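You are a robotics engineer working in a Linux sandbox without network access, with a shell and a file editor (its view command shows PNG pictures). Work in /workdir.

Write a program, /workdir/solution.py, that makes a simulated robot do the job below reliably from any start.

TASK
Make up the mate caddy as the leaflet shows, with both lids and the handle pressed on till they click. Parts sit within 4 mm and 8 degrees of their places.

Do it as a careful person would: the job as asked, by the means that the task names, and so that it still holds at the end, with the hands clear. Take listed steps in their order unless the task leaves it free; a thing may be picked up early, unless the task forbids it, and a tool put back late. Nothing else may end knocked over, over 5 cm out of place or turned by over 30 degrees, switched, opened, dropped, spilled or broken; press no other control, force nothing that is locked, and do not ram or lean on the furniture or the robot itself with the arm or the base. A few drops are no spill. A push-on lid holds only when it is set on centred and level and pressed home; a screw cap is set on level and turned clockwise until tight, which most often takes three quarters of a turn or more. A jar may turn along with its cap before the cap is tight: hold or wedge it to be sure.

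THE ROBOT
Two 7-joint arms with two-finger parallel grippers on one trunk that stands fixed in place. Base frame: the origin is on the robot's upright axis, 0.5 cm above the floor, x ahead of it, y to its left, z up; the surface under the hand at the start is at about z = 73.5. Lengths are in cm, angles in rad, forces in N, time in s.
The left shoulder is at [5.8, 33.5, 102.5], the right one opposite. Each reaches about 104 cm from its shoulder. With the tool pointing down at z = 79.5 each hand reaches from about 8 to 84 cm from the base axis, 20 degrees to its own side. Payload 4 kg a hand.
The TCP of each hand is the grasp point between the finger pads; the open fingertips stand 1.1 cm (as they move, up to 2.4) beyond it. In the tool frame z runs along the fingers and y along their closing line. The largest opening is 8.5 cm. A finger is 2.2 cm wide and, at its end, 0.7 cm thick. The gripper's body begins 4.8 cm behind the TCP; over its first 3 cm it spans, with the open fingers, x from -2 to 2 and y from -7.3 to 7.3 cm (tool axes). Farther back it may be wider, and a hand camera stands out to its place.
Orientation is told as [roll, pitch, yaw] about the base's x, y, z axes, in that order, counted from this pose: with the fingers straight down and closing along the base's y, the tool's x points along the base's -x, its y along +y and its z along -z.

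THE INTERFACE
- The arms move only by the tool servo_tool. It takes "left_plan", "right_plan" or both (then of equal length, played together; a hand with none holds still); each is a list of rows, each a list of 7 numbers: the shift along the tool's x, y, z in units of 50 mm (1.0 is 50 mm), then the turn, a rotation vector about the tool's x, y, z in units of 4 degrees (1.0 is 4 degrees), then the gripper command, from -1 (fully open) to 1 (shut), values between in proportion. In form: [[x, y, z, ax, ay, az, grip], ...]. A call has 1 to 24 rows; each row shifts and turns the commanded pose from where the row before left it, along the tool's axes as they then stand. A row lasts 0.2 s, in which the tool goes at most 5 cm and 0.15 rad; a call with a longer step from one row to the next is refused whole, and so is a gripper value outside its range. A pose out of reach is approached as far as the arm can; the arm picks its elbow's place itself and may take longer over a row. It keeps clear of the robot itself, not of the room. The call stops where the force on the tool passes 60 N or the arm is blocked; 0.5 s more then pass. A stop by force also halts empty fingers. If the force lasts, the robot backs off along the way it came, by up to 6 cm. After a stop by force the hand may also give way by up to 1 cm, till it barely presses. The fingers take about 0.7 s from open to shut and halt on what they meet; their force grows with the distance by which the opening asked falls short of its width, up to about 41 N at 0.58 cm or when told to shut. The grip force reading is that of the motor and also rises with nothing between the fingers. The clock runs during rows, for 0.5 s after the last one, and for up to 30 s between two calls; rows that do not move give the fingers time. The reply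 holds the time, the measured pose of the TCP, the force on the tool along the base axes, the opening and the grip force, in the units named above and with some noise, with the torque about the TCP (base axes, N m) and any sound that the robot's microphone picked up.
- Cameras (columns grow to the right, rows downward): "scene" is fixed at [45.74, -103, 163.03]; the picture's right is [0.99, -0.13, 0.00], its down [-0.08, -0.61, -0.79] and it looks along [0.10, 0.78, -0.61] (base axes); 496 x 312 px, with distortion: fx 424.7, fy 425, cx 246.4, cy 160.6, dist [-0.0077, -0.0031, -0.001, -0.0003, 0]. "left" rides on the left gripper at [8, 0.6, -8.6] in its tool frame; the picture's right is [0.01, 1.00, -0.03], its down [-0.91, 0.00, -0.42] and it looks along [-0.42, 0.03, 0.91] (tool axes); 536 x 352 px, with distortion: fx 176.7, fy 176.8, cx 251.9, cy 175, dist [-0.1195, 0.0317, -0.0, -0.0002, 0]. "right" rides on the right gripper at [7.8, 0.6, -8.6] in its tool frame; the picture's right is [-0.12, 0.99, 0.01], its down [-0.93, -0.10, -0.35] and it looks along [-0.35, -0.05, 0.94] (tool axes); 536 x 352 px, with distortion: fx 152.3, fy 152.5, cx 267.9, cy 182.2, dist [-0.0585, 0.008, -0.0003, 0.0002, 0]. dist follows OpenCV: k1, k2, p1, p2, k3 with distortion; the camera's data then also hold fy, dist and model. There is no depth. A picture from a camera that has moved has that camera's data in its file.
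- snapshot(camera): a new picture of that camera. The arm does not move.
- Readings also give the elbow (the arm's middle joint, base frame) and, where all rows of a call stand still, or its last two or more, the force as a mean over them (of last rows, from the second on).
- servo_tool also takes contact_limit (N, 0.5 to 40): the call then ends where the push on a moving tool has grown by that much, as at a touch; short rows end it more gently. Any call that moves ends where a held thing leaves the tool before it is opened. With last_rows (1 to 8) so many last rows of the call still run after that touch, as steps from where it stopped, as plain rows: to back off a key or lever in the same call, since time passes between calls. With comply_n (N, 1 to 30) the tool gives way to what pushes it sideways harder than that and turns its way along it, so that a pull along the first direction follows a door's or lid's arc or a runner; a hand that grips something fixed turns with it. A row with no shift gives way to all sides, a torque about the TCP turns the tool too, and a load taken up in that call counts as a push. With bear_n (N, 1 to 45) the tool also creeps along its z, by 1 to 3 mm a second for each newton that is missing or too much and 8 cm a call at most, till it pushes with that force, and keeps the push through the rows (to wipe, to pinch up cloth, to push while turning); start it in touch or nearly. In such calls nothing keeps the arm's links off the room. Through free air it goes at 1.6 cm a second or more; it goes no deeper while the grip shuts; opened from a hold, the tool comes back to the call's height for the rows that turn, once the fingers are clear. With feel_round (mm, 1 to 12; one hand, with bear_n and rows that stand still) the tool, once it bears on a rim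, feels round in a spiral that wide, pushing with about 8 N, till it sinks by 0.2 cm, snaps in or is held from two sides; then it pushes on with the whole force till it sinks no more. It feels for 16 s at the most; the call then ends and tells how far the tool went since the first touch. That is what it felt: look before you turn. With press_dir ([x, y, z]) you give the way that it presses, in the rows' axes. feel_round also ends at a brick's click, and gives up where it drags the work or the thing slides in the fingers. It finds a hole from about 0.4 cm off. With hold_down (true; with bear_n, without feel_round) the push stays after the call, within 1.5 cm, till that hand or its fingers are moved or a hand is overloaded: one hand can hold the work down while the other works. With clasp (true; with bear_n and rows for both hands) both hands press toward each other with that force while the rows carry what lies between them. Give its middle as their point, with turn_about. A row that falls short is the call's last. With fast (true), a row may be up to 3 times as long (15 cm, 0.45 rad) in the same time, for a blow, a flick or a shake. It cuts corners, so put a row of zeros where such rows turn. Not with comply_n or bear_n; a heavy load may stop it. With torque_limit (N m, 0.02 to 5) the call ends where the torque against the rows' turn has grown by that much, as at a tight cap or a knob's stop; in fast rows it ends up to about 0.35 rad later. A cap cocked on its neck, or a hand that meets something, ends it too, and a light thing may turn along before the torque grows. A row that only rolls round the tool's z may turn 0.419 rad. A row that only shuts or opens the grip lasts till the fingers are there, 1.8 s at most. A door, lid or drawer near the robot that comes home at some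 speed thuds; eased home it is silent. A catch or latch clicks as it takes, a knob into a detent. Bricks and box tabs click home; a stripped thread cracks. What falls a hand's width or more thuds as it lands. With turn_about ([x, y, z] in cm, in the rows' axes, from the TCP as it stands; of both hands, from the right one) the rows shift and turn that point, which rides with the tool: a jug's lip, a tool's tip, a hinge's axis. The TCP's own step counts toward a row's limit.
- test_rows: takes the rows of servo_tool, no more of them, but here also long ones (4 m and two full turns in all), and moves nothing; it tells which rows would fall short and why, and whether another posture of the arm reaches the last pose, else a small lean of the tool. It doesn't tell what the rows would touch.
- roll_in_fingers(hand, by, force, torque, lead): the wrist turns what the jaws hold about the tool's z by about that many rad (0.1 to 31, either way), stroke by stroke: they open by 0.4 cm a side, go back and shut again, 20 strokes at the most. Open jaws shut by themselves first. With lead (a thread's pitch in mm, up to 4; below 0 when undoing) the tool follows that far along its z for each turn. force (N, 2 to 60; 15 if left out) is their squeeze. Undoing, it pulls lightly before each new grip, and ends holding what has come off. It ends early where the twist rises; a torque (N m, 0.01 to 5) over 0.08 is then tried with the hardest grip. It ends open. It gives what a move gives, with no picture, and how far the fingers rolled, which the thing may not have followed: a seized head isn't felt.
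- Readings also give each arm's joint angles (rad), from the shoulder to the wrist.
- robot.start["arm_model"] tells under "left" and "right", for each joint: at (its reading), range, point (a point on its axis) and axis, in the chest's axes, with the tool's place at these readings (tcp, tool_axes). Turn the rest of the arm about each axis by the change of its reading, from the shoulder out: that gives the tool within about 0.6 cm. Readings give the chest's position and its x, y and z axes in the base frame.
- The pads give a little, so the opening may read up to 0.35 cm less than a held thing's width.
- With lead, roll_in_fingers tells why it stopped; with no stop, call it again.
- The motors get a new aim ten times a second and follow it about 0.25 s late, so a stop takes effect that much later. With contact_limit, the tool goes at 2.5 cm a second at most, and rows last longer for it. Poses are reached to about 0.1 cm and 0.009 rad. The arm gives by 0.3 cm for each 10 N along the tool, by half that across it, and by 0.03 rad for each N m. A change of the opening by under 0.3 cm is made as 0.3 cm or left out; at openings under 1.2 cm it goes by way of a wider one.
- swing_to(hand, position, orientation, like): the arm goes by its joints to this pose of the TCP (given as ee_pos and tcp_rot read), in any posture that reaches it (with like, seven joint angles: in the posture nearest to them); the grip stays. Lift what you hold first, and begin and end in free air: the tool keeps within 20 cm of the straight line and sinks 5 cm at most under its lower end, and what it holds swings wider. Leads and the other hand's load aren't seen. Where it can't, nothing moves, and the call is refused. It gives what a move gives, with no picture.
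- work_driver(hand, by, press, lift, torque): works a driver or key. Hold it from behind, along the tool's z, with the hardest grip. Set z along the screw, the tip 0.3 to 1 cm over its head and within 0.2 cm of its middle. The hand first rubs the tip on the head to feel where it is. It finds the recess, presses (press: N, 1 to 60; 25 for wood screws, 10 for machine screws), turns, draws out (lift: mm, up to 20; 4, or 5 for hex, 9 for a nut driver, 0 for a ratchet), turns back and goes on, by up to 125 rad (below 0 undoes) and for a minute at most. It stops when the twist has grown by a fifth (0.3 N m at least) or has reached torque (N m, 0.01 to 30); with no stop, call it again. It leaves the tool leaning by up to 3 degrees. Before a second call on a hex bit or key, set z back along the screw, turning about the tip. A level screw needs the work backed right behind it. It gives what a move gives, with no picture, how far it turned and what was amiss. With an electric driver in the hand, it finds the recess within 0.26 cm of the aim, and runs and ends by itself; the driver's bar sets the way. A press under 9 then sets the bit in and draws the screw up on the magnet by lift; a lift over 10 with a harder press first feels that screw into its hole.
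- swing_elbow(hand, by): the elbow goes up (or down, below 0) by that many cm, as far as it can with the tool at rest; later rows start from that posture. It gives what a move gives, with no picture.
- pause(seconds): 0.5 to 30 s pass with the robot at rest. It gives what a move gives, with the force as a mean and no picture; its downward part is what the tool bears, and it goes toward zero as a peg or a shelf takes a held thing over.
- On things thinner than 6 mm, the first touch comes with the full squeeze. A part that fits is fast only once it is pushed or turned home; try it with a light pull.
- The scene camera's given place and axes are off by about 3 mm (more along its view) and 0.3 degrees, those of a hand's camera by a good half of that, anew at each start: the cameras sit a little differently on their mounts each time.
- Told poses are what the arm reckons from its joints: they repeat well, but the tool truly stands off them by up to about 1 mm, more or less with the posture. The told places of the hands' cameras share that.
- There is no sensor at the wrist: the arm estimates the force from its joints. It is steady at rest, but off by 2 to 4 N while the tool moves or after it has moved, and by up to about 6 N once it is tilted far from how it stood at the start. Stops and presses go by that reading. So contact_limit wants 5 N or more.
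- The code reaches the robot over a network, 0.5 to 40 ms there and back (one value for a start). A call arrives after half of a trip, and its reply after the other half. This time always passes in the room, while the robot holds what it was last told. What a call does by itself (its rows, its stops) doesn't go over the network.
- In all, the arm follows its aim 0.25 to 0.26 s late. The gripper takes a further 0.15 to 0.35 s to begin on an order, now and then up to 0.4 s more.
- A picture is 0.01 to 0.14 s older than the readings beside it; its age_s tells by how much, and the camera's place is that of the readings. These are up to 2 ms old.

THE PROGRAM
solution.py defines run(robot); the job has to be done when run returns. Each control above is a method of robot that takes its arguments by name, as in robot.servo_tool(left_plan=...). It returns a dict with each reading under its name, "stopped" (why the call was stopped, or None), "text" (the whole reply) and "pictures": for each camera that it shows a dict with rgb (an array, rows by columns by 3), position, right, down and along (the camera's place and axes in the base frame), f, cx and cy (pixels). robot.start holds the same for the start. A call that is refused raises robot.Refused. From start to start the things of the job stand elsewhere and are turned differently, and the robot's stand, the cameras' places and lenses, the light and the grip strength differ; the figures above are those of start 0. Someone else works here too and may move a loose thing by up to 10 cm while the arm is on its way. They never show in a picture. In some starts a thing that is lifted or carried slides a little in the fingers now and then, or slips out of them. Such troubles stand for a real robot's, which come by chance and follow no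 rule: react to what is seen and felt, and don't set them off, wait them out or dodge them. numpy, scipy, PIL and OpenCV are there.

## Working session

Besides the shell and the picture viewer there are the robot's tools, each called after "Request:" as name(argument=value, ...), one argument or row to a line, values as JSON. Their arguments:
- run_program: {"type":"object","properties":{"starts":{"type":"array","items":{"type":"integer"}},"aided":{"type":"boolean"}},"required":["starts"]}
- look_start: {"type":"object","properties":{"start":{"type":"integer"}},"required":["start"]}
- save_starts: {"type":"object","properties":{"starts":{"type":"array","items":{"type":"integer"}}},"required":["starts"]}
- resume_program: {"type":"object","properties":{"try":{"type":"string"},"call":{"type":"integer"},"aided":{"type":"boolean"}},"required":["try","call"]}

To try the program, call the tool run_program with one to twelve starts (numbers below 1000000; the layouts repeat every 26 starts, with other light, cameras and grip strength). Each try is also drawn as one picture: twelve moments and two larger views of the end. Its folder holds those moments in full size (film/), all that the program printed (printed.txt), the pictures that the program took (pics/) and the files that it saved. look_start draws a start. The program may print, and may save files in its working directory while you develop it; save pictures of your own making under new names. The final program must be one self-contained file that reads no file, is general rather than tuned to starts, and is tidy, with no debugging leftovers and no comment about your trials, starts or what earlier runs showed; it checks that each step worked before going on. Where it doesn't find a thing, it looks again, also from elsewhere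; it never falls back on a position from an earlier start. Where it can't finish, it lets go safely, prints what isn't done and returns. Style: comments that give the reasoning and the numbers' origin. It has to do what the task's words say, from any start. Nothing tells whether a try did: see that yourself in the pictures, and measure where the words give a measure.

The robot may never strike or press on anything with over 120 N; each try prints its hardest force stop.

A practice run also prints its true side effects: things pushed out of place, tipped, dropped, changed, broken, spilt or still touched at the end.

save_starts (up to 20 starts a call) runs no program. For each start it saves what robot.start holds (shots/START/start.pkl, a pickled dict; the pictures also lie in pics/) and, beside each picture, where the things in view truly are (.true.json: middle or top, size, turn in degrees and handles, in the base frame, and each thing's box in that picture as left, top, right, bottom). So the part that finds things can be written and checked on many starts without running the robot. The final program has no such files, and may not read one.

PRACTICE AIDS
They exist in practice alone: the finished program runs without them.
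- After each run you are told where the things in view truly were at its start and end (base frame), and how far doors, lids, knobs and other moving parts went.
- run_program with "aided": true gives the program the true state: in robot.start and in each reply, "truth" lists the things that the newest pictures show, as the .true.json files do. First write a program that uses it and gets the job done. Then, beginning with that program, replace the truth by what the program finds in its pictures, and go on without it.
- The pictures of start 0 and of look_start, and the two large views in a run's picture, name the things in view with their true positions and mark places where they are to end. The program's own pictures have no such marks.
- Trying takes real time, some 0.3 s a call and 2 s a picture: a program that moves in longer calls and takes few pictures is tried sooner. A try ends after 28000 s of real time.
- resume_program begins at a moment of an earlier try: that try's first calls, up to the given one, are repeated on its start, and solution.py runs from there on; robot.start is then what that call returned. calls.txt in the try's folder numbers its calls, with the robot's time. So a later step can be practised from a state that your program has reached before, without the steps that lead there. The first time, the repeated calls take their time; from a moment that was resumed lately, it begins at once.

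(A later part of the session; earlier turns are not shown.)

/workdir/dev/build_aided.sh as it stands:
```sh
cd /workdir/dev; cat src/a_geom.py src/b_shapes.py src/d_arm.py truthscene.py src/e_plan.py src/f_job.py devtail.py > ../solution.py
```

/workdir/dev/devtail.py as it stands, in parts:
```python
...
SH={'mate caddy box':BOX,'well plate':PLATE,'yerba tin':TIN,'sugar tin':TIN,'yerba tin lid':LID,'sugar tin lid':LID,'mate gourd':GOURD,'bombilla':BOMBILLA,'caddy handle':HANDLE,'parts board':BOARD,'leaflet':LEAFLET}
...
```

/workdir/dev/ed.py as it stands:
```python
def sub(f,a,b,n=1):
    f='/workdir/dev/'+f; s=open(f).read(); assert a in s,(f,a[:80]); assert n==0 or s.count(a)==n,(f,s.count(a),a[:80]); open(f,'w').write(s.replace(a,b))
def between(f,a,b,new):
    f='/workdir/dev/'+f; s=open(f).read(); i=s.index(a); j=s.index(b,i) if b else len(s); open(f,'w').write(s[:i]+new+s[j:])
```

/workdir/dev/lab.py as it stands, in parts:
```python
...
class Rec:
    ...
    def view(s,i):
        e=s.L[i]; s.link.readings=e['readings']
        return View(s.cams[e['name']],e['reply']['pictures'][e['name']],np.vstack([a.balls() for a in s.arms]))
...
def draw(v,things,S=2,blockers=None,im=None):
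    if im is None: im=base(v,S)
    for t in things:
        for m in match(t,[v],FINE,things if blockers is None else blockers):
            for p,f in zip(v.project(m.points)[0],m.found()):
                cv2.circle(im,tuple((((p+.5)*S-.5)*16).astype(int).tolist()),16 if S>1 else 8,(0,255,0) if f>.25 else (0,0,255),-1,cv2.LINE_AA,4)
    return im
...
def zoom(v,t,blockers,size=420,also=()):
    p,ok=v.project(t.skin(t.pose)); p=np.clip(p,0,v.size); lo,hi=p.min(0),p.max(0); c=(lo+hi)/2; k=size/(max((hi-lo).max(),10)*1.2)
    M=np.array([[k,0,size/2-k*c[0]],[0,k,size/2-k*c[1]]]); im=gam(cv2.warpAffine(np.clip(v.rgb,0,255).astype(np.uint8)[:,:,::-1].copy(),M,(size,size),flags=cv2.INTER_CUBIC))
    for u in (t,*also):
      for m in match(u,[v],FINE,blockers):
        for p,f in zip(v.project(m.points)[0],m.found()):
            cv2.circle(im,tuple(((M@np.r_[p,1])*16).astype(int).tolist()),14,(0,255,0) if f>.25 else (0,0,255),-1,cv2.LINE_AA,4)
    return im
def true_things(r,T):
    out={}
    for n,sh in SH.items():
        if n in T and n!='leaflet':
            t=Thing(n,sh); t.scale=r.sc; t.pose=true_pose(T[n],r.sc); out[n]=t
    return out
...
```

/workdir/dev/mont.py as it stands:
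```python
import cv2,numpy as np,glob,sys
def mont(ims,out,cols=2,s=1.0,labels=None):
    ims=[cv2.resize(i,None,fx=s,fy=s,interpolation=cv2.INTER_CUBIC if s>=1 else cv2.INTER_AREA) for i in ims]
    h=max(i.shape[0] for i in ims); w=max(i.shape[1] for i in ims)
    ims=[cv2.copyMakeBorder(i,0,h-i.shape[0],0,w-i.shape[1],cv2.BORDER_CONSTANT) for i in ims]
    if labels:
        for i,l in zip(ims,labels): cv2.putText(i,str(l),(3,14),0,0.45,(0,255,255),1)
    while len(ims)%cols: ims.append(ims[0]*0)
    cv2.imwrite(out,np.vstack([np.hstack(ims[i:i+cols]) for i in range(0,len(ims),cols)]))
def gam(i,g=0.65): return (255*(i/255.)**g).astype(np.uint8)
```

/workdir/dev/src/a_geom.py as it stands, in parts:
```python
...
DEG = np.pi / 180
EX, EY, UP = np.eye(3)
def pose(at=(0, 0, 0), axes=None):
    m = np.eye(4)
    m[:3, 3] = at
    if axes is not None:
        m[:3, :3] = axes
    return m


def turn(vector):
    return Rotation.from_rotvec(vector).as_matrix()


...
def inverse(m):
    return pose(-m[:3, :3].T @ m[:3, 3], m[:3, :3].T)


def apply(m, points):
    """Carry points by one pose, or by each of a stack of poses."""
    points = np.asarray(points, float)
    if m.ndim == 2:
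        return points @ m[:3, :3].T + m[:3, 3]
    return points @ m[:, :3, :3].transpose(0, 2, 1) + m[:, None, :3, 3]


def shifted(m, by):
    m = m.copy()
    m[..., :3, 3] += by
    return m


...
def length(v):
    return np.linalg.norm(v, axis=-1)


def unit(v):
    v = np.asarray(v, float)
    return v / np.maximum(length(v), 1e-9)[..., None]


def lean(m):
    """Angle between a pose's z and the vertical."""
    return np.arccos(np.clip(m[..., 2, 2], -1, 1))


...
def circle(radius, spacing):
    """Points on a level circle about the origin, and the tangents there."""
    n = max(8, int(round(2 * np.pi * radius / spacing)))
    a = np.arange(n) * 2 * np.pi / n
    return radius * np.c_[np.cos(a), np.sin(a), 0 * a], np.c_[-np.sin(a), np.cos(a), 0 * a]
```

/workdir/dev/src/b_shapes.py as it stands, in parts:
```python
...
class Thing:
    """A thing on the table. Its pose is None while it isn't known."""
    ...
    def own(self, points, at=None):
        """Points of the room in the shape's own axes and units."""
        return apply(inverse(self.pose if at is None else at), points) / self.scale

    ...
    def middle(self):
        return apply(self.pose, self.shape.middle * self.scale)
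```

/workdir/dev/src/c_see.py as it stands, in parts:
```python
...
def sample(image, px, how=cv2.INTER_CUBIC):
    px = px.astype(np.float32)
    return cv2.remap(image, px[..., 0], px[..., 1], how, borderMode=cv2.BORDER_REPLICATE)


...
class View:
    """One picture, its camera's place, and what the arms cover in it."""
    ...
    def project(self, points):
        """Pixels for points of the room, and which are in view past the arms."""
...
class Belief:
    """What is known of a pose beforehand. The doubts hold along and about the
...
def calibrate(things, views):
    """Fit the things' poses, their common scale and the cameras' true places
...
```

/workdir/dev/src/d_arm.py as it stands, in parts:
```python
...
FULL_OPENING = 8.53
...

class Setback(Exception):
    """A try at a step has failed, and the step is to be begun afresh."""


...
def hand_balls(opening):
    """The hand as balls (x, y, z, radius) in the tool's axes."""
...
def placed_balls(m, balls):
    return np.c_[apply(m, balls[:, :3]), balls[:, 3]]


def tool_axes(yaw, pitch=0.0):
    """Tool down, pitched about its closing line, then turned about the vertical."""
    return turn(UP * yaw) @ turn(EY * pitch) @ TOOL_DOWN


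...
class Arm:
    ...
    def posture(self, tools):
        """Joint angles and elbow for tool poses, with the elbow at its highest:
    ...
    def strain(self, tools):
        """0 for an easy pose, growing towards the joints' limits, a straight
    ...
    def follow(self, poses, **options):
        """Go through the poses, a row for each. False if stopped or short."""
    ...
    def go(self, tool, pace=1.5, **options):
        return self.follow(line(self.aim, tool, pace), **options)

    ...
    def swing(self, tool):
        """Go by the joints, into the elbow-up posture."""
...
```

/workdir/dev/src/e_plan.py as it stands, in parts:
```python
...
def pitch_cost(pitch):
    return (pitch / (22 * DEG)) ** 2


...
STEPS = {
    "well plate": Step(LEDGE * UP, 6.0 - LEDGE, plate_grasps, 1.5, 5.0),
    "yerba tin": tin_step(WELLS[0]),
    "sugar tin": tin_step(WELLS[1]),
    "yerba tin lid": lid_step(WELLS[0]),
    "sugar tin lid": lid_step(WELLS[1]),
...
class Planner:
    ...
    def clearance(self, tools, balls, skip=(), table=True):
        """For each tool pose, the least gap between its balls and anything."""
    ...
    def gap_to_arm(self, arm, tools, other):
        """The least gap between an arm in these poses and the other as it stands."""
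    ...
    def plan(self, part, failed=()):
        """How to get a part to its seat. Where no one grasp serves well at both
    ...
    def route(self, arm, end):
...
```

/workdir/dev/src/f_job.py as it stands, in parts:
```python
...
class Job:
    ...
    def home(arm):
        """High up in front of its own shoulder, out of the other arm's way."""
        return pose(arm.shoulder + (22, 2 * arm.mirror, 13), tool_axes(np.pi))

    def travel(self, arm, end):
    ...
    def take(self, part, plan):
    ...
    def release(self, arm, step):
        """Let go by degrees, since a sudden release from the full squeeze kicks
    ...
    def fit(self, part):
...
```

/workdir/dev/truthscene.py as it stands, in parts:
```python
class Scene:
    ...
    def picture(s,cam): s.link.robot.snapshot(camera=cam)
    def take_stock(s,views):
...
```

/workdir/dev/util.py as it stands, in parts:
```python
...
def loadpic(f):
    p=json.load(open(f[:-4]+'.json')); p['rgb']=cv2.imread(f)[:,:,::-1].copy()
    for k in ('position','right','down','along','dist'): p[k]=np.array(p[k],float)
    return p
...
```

View /tmp/m.png

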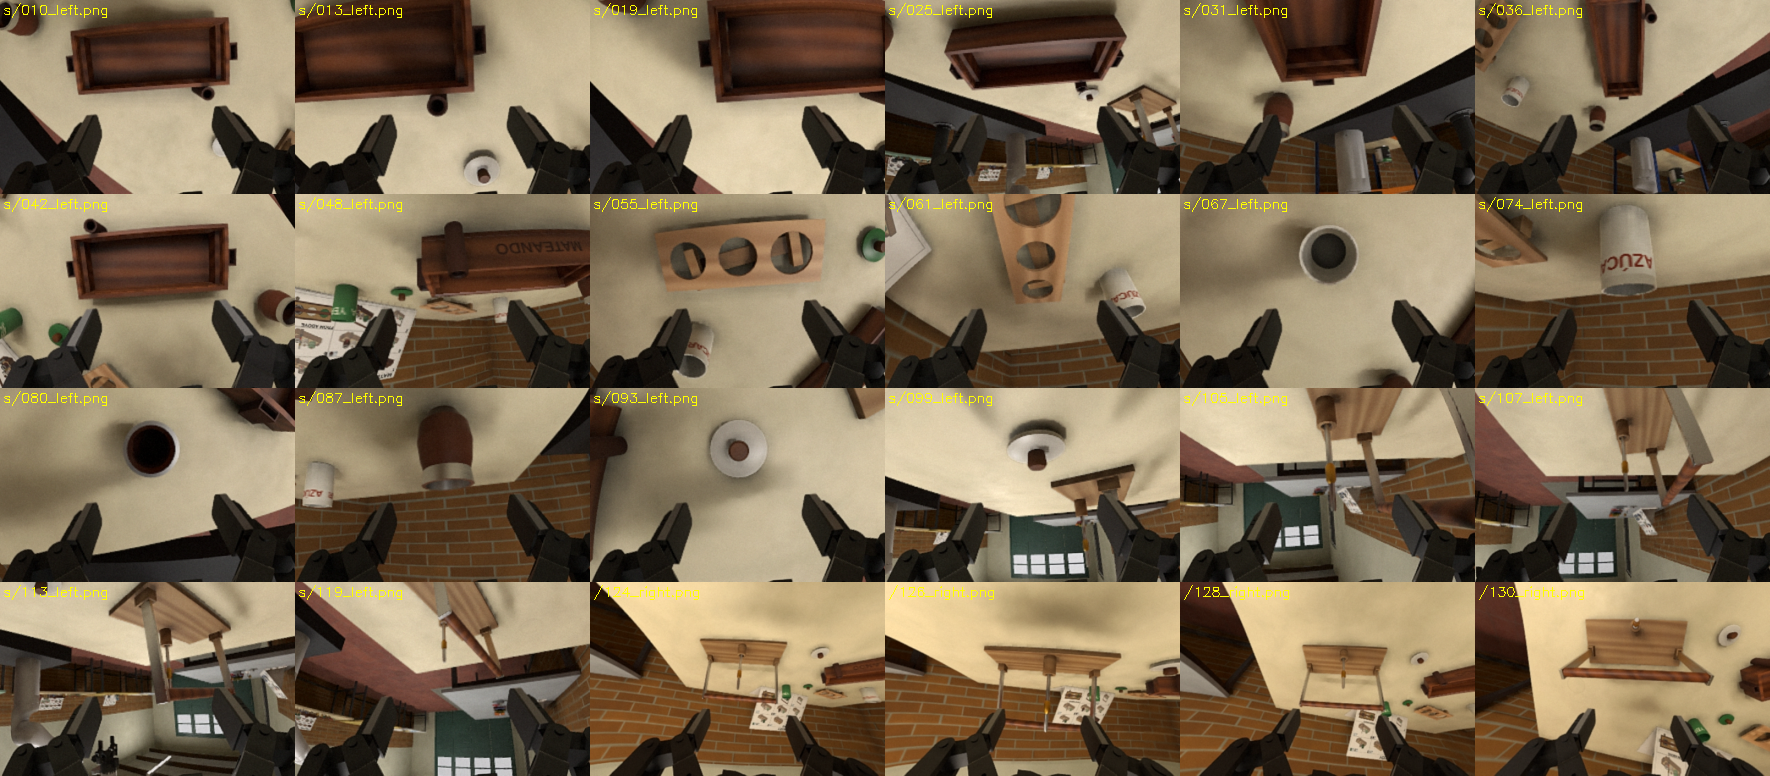

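```bash
cd /workdir/dev && cat > close8.py <<'E'
from lab import *
from util import loadpic
r=Rec(8); TT=true_things(r,r.T); V=[r.view(i) for i in range(1,12)]
mount={}
for i,sd in ((2,0),(6,1)):
    v=r.view(i); mount[r.L[i]['name']]=inverse(r.arms[sd].tool)@v.told
C={}
for f in sorted(glob.glob('../runs/006_start8/pics/*.png'))[3:]:
    p=loadpic(f); n=f.split('_')[-1][:-4]; cam=pose(p['position'],np.c_[p['right'],p['down'],p['along']])
    C[int(f.split('/')[-1][:3])]=View(r.cams[n],p,placed_balls(cam@inverse(mount[n]),hand_balls(8.53)))
V+=list(C.values()); A=list(TT.values())
for k in range(2): calibrate([t for n,t in TT.items() if n!='parts board'],V)
if __name__=='__main__':
    print('scale',r.sc,TT['bombilla'].scale,{k:(c.trim*[1,1,1,57,57,57]).round(2) for k,c in r.cams.items()})
    print(np.std([v.posture.trim for v in V],0)*[1,1,1,57,57,57])
    for n,t in TT.items(): print('  ',n,(t.middle()-r.T[n]['centre']).round(2),round(t.pose[2,3],2))
    mont([zoom(C[i],TT[n],A,440) for i,n in((67,'sugar tin'),(74,'sugar tin'),(80,'mate gourd'),(87,'mate gourd'),(93,'sugar tin lid'),(99,'sugar tin lid'),(48,'yerba tin lid'),(105,'bombilla'),(126,'bombilla'),(113,'caddy handle'),(130,'parts board'),(126,'parts board'))],'/tmp/m.png',4)
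E
python close8.py
```

```text
scale 0.9462254395036195 0.9408506709358797 {'left': array([ 0.03,  0.09,  0.1 , -0.21,  0.05, -0.03]), 'right': array([-0.03,  0.06, -0.15, -0.28, -0.04, -0.02]), 'scene': array([-0.32,  0.2 , -0.1 , -0.03,  0.32, -0.26])}
[0.02 0.02 0.03 0.04 0.04 0.03]
   mate caddy box [-0.03 -0.02  0.04] 75.01
   well plate [-0.07 -0.04 -0.04] 76.88
   yerba tin [-0.06  0.06 -0.02] 75.01
   sugar tin [ 0.   -0.04  0.04] 75.07
   yerba tin lid [-0.05 -0.    0.03] 75.01
   sugar tin lid [0.01 0.01 0.06] 75.04
   mate gourd [-0.05 -0.02  0.04] 75.07
   bombilla [-0.09  0.03 -0.01] 76.2
   caddy handle [-0.06 -0.05 -0.28] 75.92
   parts board [0. 0. 0.] 75.04
```

View /tmp/m.png

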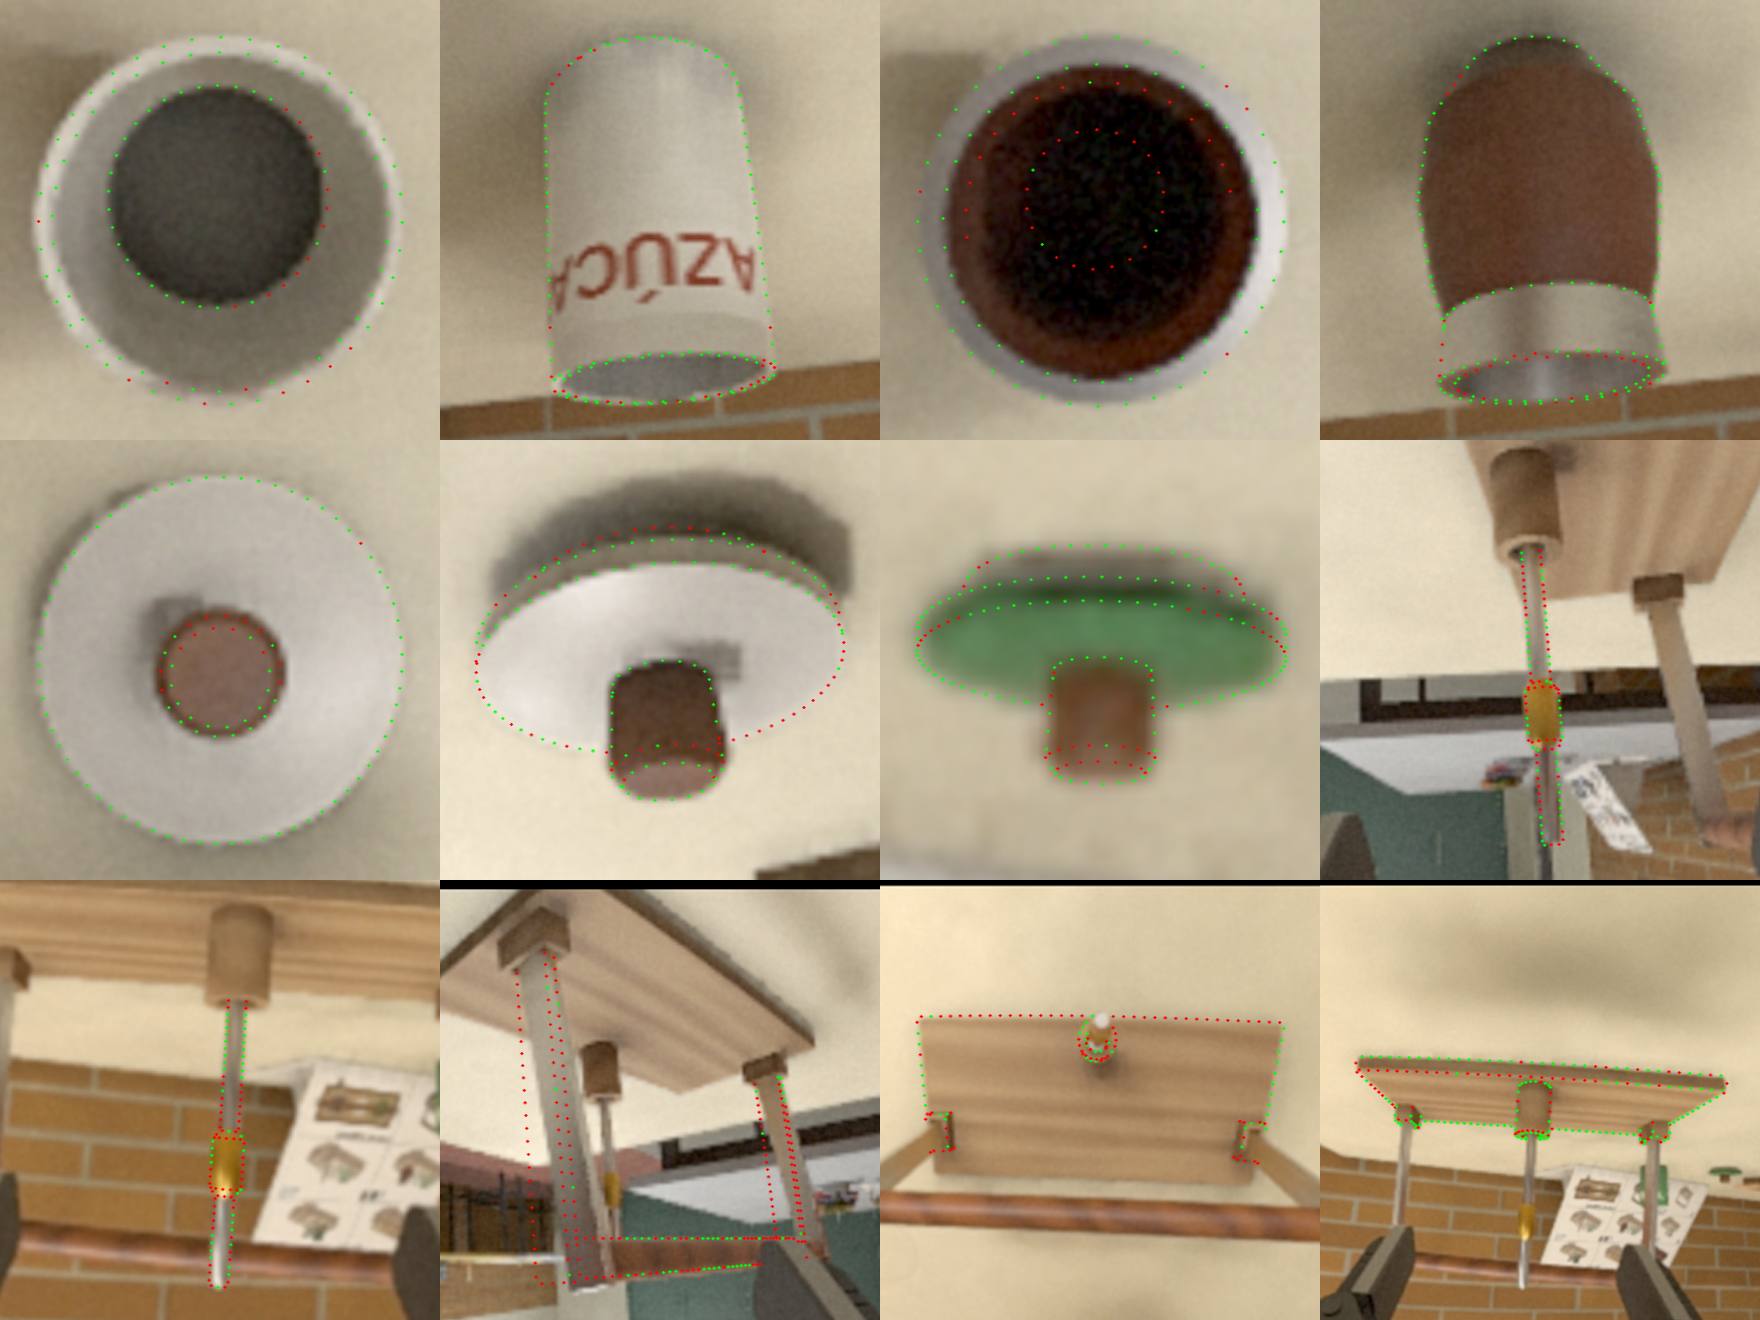

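```bash
cd /workdir/dev && cat >> src/e_plan.py <<'E'
E
python - <<'E'
from ed import *
s=open('src/e_plan.py').read().rstrip('\n')+'''

    def viewpoint(self, arm, target, distance, taken=(), apart=40 * DEG, other=None):
        """An easy pose from which the hand's camera has a clear view of a point,
        from a side that differs by `apart` from those of the views taken. With
        `other`, that arm stays where it is. None if there is no such pose."""
        tilts = [np.zeros(3)] + [t for angle in (14, 28, 42, 56) for t in circle(angle * DEG, 18 * DEG)[0]]
        axes = (turn(tilts)[:, None] @ np.array([tool_axes(k * 30 * DEG) for k in range(12)])).reshape(-1, 3, 3)
        tools = np.tile(np.eye(4), (len(axes), 1, 1))
        tools[:, :3, :3], tools[:, :3, 3] = axes, target - axes @ (CAMERA_AT + distance * GAZE)
        costs = arm.strain(tools) + 0.15 * pitch_cost(np.pi - lean(tools))
        costs += 0.05 * np.abs(arm.posture(tools)[0][:, 6] - arm.posture(arm.aim)[0][6])
        for view in taken:
            angle = np.arccos(np.clip(axes @ GAZE @ unit(target - view.eye), -1, 1))
            costs += 4 * np.maximum(1 - angle / apart, 0)
            costs += 0.6 * np.maximum(axes[:, :, 1] @ view.pose[:3, 0], 0) ** 2
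        balls = hand_balls(FULL_OPENING)
        rows = np.argsort(costs)[:min(300, np.isfinite(costs).sum())]
        sight = np.c_[CAMERA_AT + np.linspace(3, distance - 5, 12)[:, None] * GAZE, np.zeros(12)]
        costs[rows] += 3 * (self.clearance(tools[rows], sight) < 0.8)
        if other:
            body = other.balls()
            gaps = length(apply(tools[rows], sight[:, :3])[:, :, None] - body[:, :3]) - body[:, 3]
            costs[rows] += 5 * (gaps.min((1, 2)) < 0.5)
        for tool in tools[rows[np.argsort(costs[rows])]]:
            if self.clearance(tool[None], balls)[0] > 3.5 and not (other and self.gap_to_arm(arm, tool[None], other) < 2):
                return tool
        return None


'''
open('src/e_plan.py','w').write(s)
sub('src/d_arm.py','''

class Setback''','''CAMERA_AT = np.array([8.0, 0.0, -8.5])  # in the tool's axes, as is
GAZE = unit([-0.2, 0, 1])  # the middle of what it sees past the fingers


class Setback''')
sub('src/d_arm.py','''yaw = 0
CAMERA''','''yaw = 0
CAMERA''')
E
cat > probe.py <<'E'
def work(self):
    L,R=self.arms
    for arm in self.arms: arm.swing(self.home(arm))
    self.scene.picture('scene'); L.go(pose((60,25,104),tool_axes(np.pi,.3)),4); self.scene.picture('left'); self.scene.take_stock(0)
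    pl=self.planner
    def side(target,az,d,el=8):
        # left camera, nearly level
        best=None
        for roll in np.arange(12)*30*DEG:
            g=np.array([np.cos(az*DEG)*np.cos(el*DEG),np.sin(az*DEG)*np.cos(el*DEG),-np.sin(el*DEG)])
            ax=turn(g*roll)@Rotation.align_vectors([g,UP],[GAZE,EX],weights=[np.inf,1])[0].as_matrix()
            t=pose(target-ax@(CAMERA_AT+d*GAZE),ax); c=L.strain(t)+.05*min(roll,2*np.pi-roll)+(0 if round(roll/DEG)%90==0 else 9)
            if best is None or c<best[0]: best=c,t
        print('side',best[0]); return best[1]
    for name,pts,yaws in (('sugar tin lid',[(0,0,1)],[0]),('bombilla',[(0,0,1.5),(0,0,6)],[0,90]),('caddy handle',[(13.05,0,1.5)],[0,60])):
        part=self.scene.things[name]; pl.arms=[R]; plan=pl.plan(part); pl.arms=self.arms
        at=part.pose.copy(); self.take(part,plan); up=R.aim.copy()
        for yaw in yaws:
            tgt=np.array([58,-2,104.]); t=up.copy()
            x=t[:3,1]; t[:3,:3]=turn(UP*(-np.pi/2-np.arctan2(x[1],x[0])+yaw*DEG))@t[:3,:3]
            P=np.array(pts,float)*part.scale
            if (t@R.hold)[1,0]<0: P[:,0]*=-1
            t=shifted(t,tgt-apply(t@R.hold,P[0])-(8*UP if name!='sugar tin lid' else 0)); R.follow(pl.route(R,t)[1])
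            if yaw==0: L.swing(side(apply(t@R.hold,P[0]),-50,34))
            for p in P:
                L.go(side(apply(t@R.hold,p),-50,16)); L.follow([L.aim]*2); self.scene.picture('left')
            L.go(side(apply(t@R.hold,P[0]),-50,34))
        L.swing(self.home(L))
        self.travel(R,up); R.go(at@inverse(R.hold),.5); self.release(R,STEPS[name])
    self.travel(R,self.home(R))
Job.work=work
E
cat src/a_geom.py src/b_shapes.py src/d_arm.py truthscene.py src/e_plan.py src/f_job.py probe.py devtail.py > ../solution.py; sed -n 1,14p src/d_arm.py
```

```text
# ----------------------------------------------------------------------------
# The arms
# ----------------------------------------------------------------------------

FULL_OPENING = 8.53
TOOL_DOWN = np.diag([-1.0, 1.0, -1.0])  # the tool's axes at roll = pitch = yaw = 0
CAMERA_AT = np.array([8.0, 0.0, -8.5])  # in the tool's axes, as is
GAZE = unit([-0.2, 0, 1])  # the middle of what it sees past the fingers


class Setback(Exception):
    """A try at a step has failed, and the step is to be begun afresh."""
```

Request:
run_program(
  starts=[8],
  aided=true,
)

```text
start 8: the program ran to its end; ended at 194 s after 103 calls; force stops 0; side effects: none; picture: runs/014_start8/film.png
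truly, at the start (base frame, cm): mate caddy box middle [48.9, 10.6, 77.8], turned -33.0 degrees; well plate middle [72.5, 32.4, 77.2], turned -90.0 degrees; yerba tin middle [80.4, 2.4, 78.7], turned 91.0 degrees; sugar tin middle [58.9, 40.5, 78.7], turned 109.0 degrees; mate gourd middle [36.0, 30.8, 78.7], turned 93.0 degrees; bombilla middle [60.7, -34.2, 83.5], turned -57.0 degrees; yerba tin lid middle [72.8, 11.8, 76.3], turned -2.0 degrees; sugar tin lid middle [51.1, -10.4, 76.3], turned -156.0 degrees; caddy handle middle [66.7, -31.4, 84.2], turned -65.0 degrees
truly, at the end (base frame, cm): mate caddy box middle [48.9, 10.6, 77.8], turned -33.0 degrees; well plate middle [72.5, 32.4, 77.2], turned -90.0 degrees; yerba tin middle [80.4, 2.4, 78.7], turned 91.0 degrees; sugar tin middle [58.9, 40.5, 78.7], turned 109.0 degrees; mate gourd middle [36.0, 30.8, 78.7], turned 93.0 degrees; bombilla middle [60.7, -34.2, 83.5], turned -52.0 degrees; yerba tin lid middle [72.8, 11.8, 76.3], turned -2.0 degrees; sugar tin lid middle [51.1, -10.4, 76.3], turned -148.0 degrees; caddy handle middle [66.7, -31.5, 84.2], turned -65.0 degrees
```

```bash
cd /workdir/dev && grep -E "side|REFUSED|Trace|Error" ../runs/014_start8/printed.txt | head -30; cat > t2.py <<'E'
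from close8 import *
q=Rec('014_start8'); q.cams=r.cams; ims=[]
for i,e in enumerate(q.L):
    if e['name']=='left' and e.get('loads'):
        n=e['loads']['right'][0]; v=q.view(i); t=Thing(n,SH[n]); t.scale=r.sc; t.pose=e['poses'][n][0]
        t.pose=fit(t,[v],Belief(t.pose,.05,.002),slack=.2,blockers=[t]).pose
        # orthographic cut through the part, 40 px to a unit
        eye=t.own(v.eye); o=np.zeros(3); ex=unit(np.cross(UP,eye))
        if n=='caddy handle': o=np.array([13.05*np.sign(eye[0]),0,0]); ex=unit(np.cross(UP,eye-o)); print(ex)
        res=50; u,w=np.meshgrid(np.arange(-3,3,1/res) if 'lid' in n else np.arange(-1.8,1.8,1/res),np.arange(16,-1,-1/res))
        im=gam(np.clip(sample(v.rgb,v.project(apply(t.pose,(o+u[...,None]*ex+w[...,None]*UP)*t.scale))[0]),0,255)[:,:,::-1]).copy()
        for a in np.arange(-3,3.1,.5):
            for b in np.arange(0,16,.5): cv2.circle(im,(int((a-u[0,0])*res),int((16-b)*res)),1,(255,0,0) if a%1==0 and b%1==0 else (255,255,0),-1)
        for b in range(16): cv2.putText(im,str(b),(2,int((16-b)*res)),0,.4,(0,0,255))
        ims.append(im)
cv2.imwrite('/tmp/m.png',np.hstack(ims))
E
python t2.py
```

```text
side 0.2357597411149125
side 0.20165580561838703
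side 0.2357597411149125
side 0.39770340516535724
side 0.24867425740094315
side 0.22570576466498
side 0.39770340516535724
side 0.24867425740094315
side 0.2257007029355885
side 0.39770340516535724
side 0.39770340516535524
side 0.24867425740094315
side 0.39770340516535524
side 0.24867425740094315
side 0.39770340516535724
[-0.8 -0.6  0. ]
[-0.92  0.39  0.  ]
```

View /tmp/m.png

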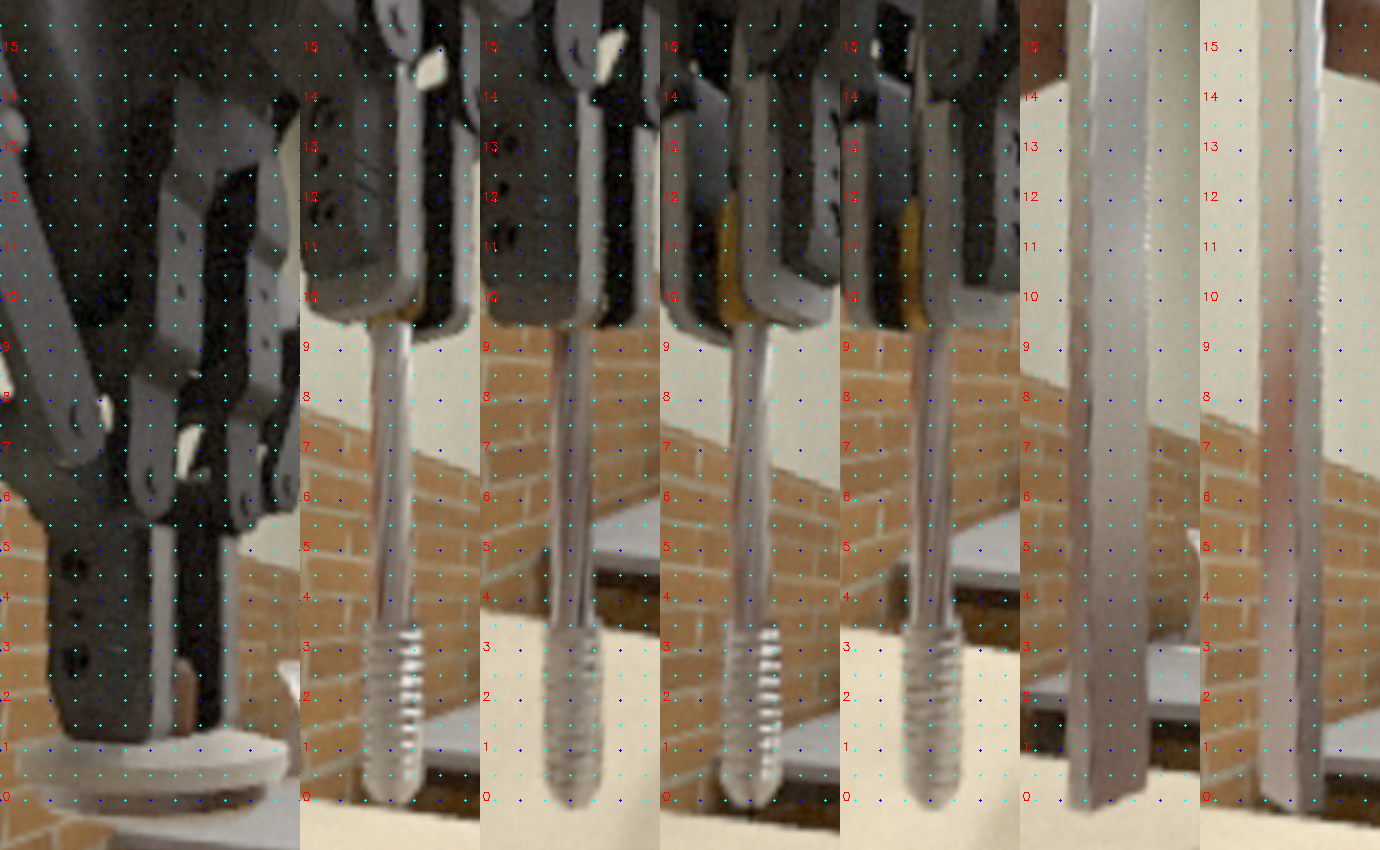

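```bash
cd /workdir/dev && cat > t3.py <<'E'
from close8 import *
b=TT['mate caddy box']
def rect(v,t,o,ex,ey,w,h,res=60):
    u,k=np.meshgrid(np.arange(-w,w,1/res),np.arange(h,-h,-1/res))
    im=gam(np.clip(sample(v.rgb,v.project(apply(t.pose,(o+u[...,None]*ex+k[...,None]*ey)*t.scale))[0])*1.6,0,255)[:,:,::-1],.55).copy()
    for a in np.arange(-w,w+.1,.5):
        for c in np.arange(-h,h,.5): cv2.circle(im,(int((a+w)*res),int((h-c)*res)),2 if a==0 and c==0 else 1,(255,0,0) if a%1==0 and c%1==0 else (255,255,0),-1)
    return im
for i in (10,13,19,25,31,36,42,48): print(i,b.own(C[i].eye))
mont([rect(C[13],b,np.array([12,0,5.]),EX,EY,3,3),rect(C[19],b,np.array([-12,0,5.]),EX,EY,3,3),rect(C[13],b,np.array([8.5,-6,6.]),EX,EY,3,3),rect(C[48],b,np.array([12,-1.35,3.]),EX,UP,3,3)],'/tmp/a.png',4)
mont([draw(C[i],[b],1.5) for i in (13,25,31,48)],'/tmp/b.png',2)
a=cv2.imread('/tmp/a.png'); c=cv2.imread('/tmp/b.png'); cv2.imwrite('/tmp/m.png',np.vstack([cv2.resize(a,(c.shape[1],int(a.shape[0]*c.shape[1]/a.shape[1]))),c]))
E
python t3.py
```

```text
10 [-0.04 -1.12 29.4 ]
13 [ 9.52 -2.06 20.88]
19 [-9.6  -1.19 21.02]
25 [-0.19 19.31 20.33]
31 [ 2.14 -0.78 17.  ]
36 [18.55 -0.86 34.74]
42 [ 0.1  -0.83 29.38]
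48 [  9.86 -20.88  12.28]
```

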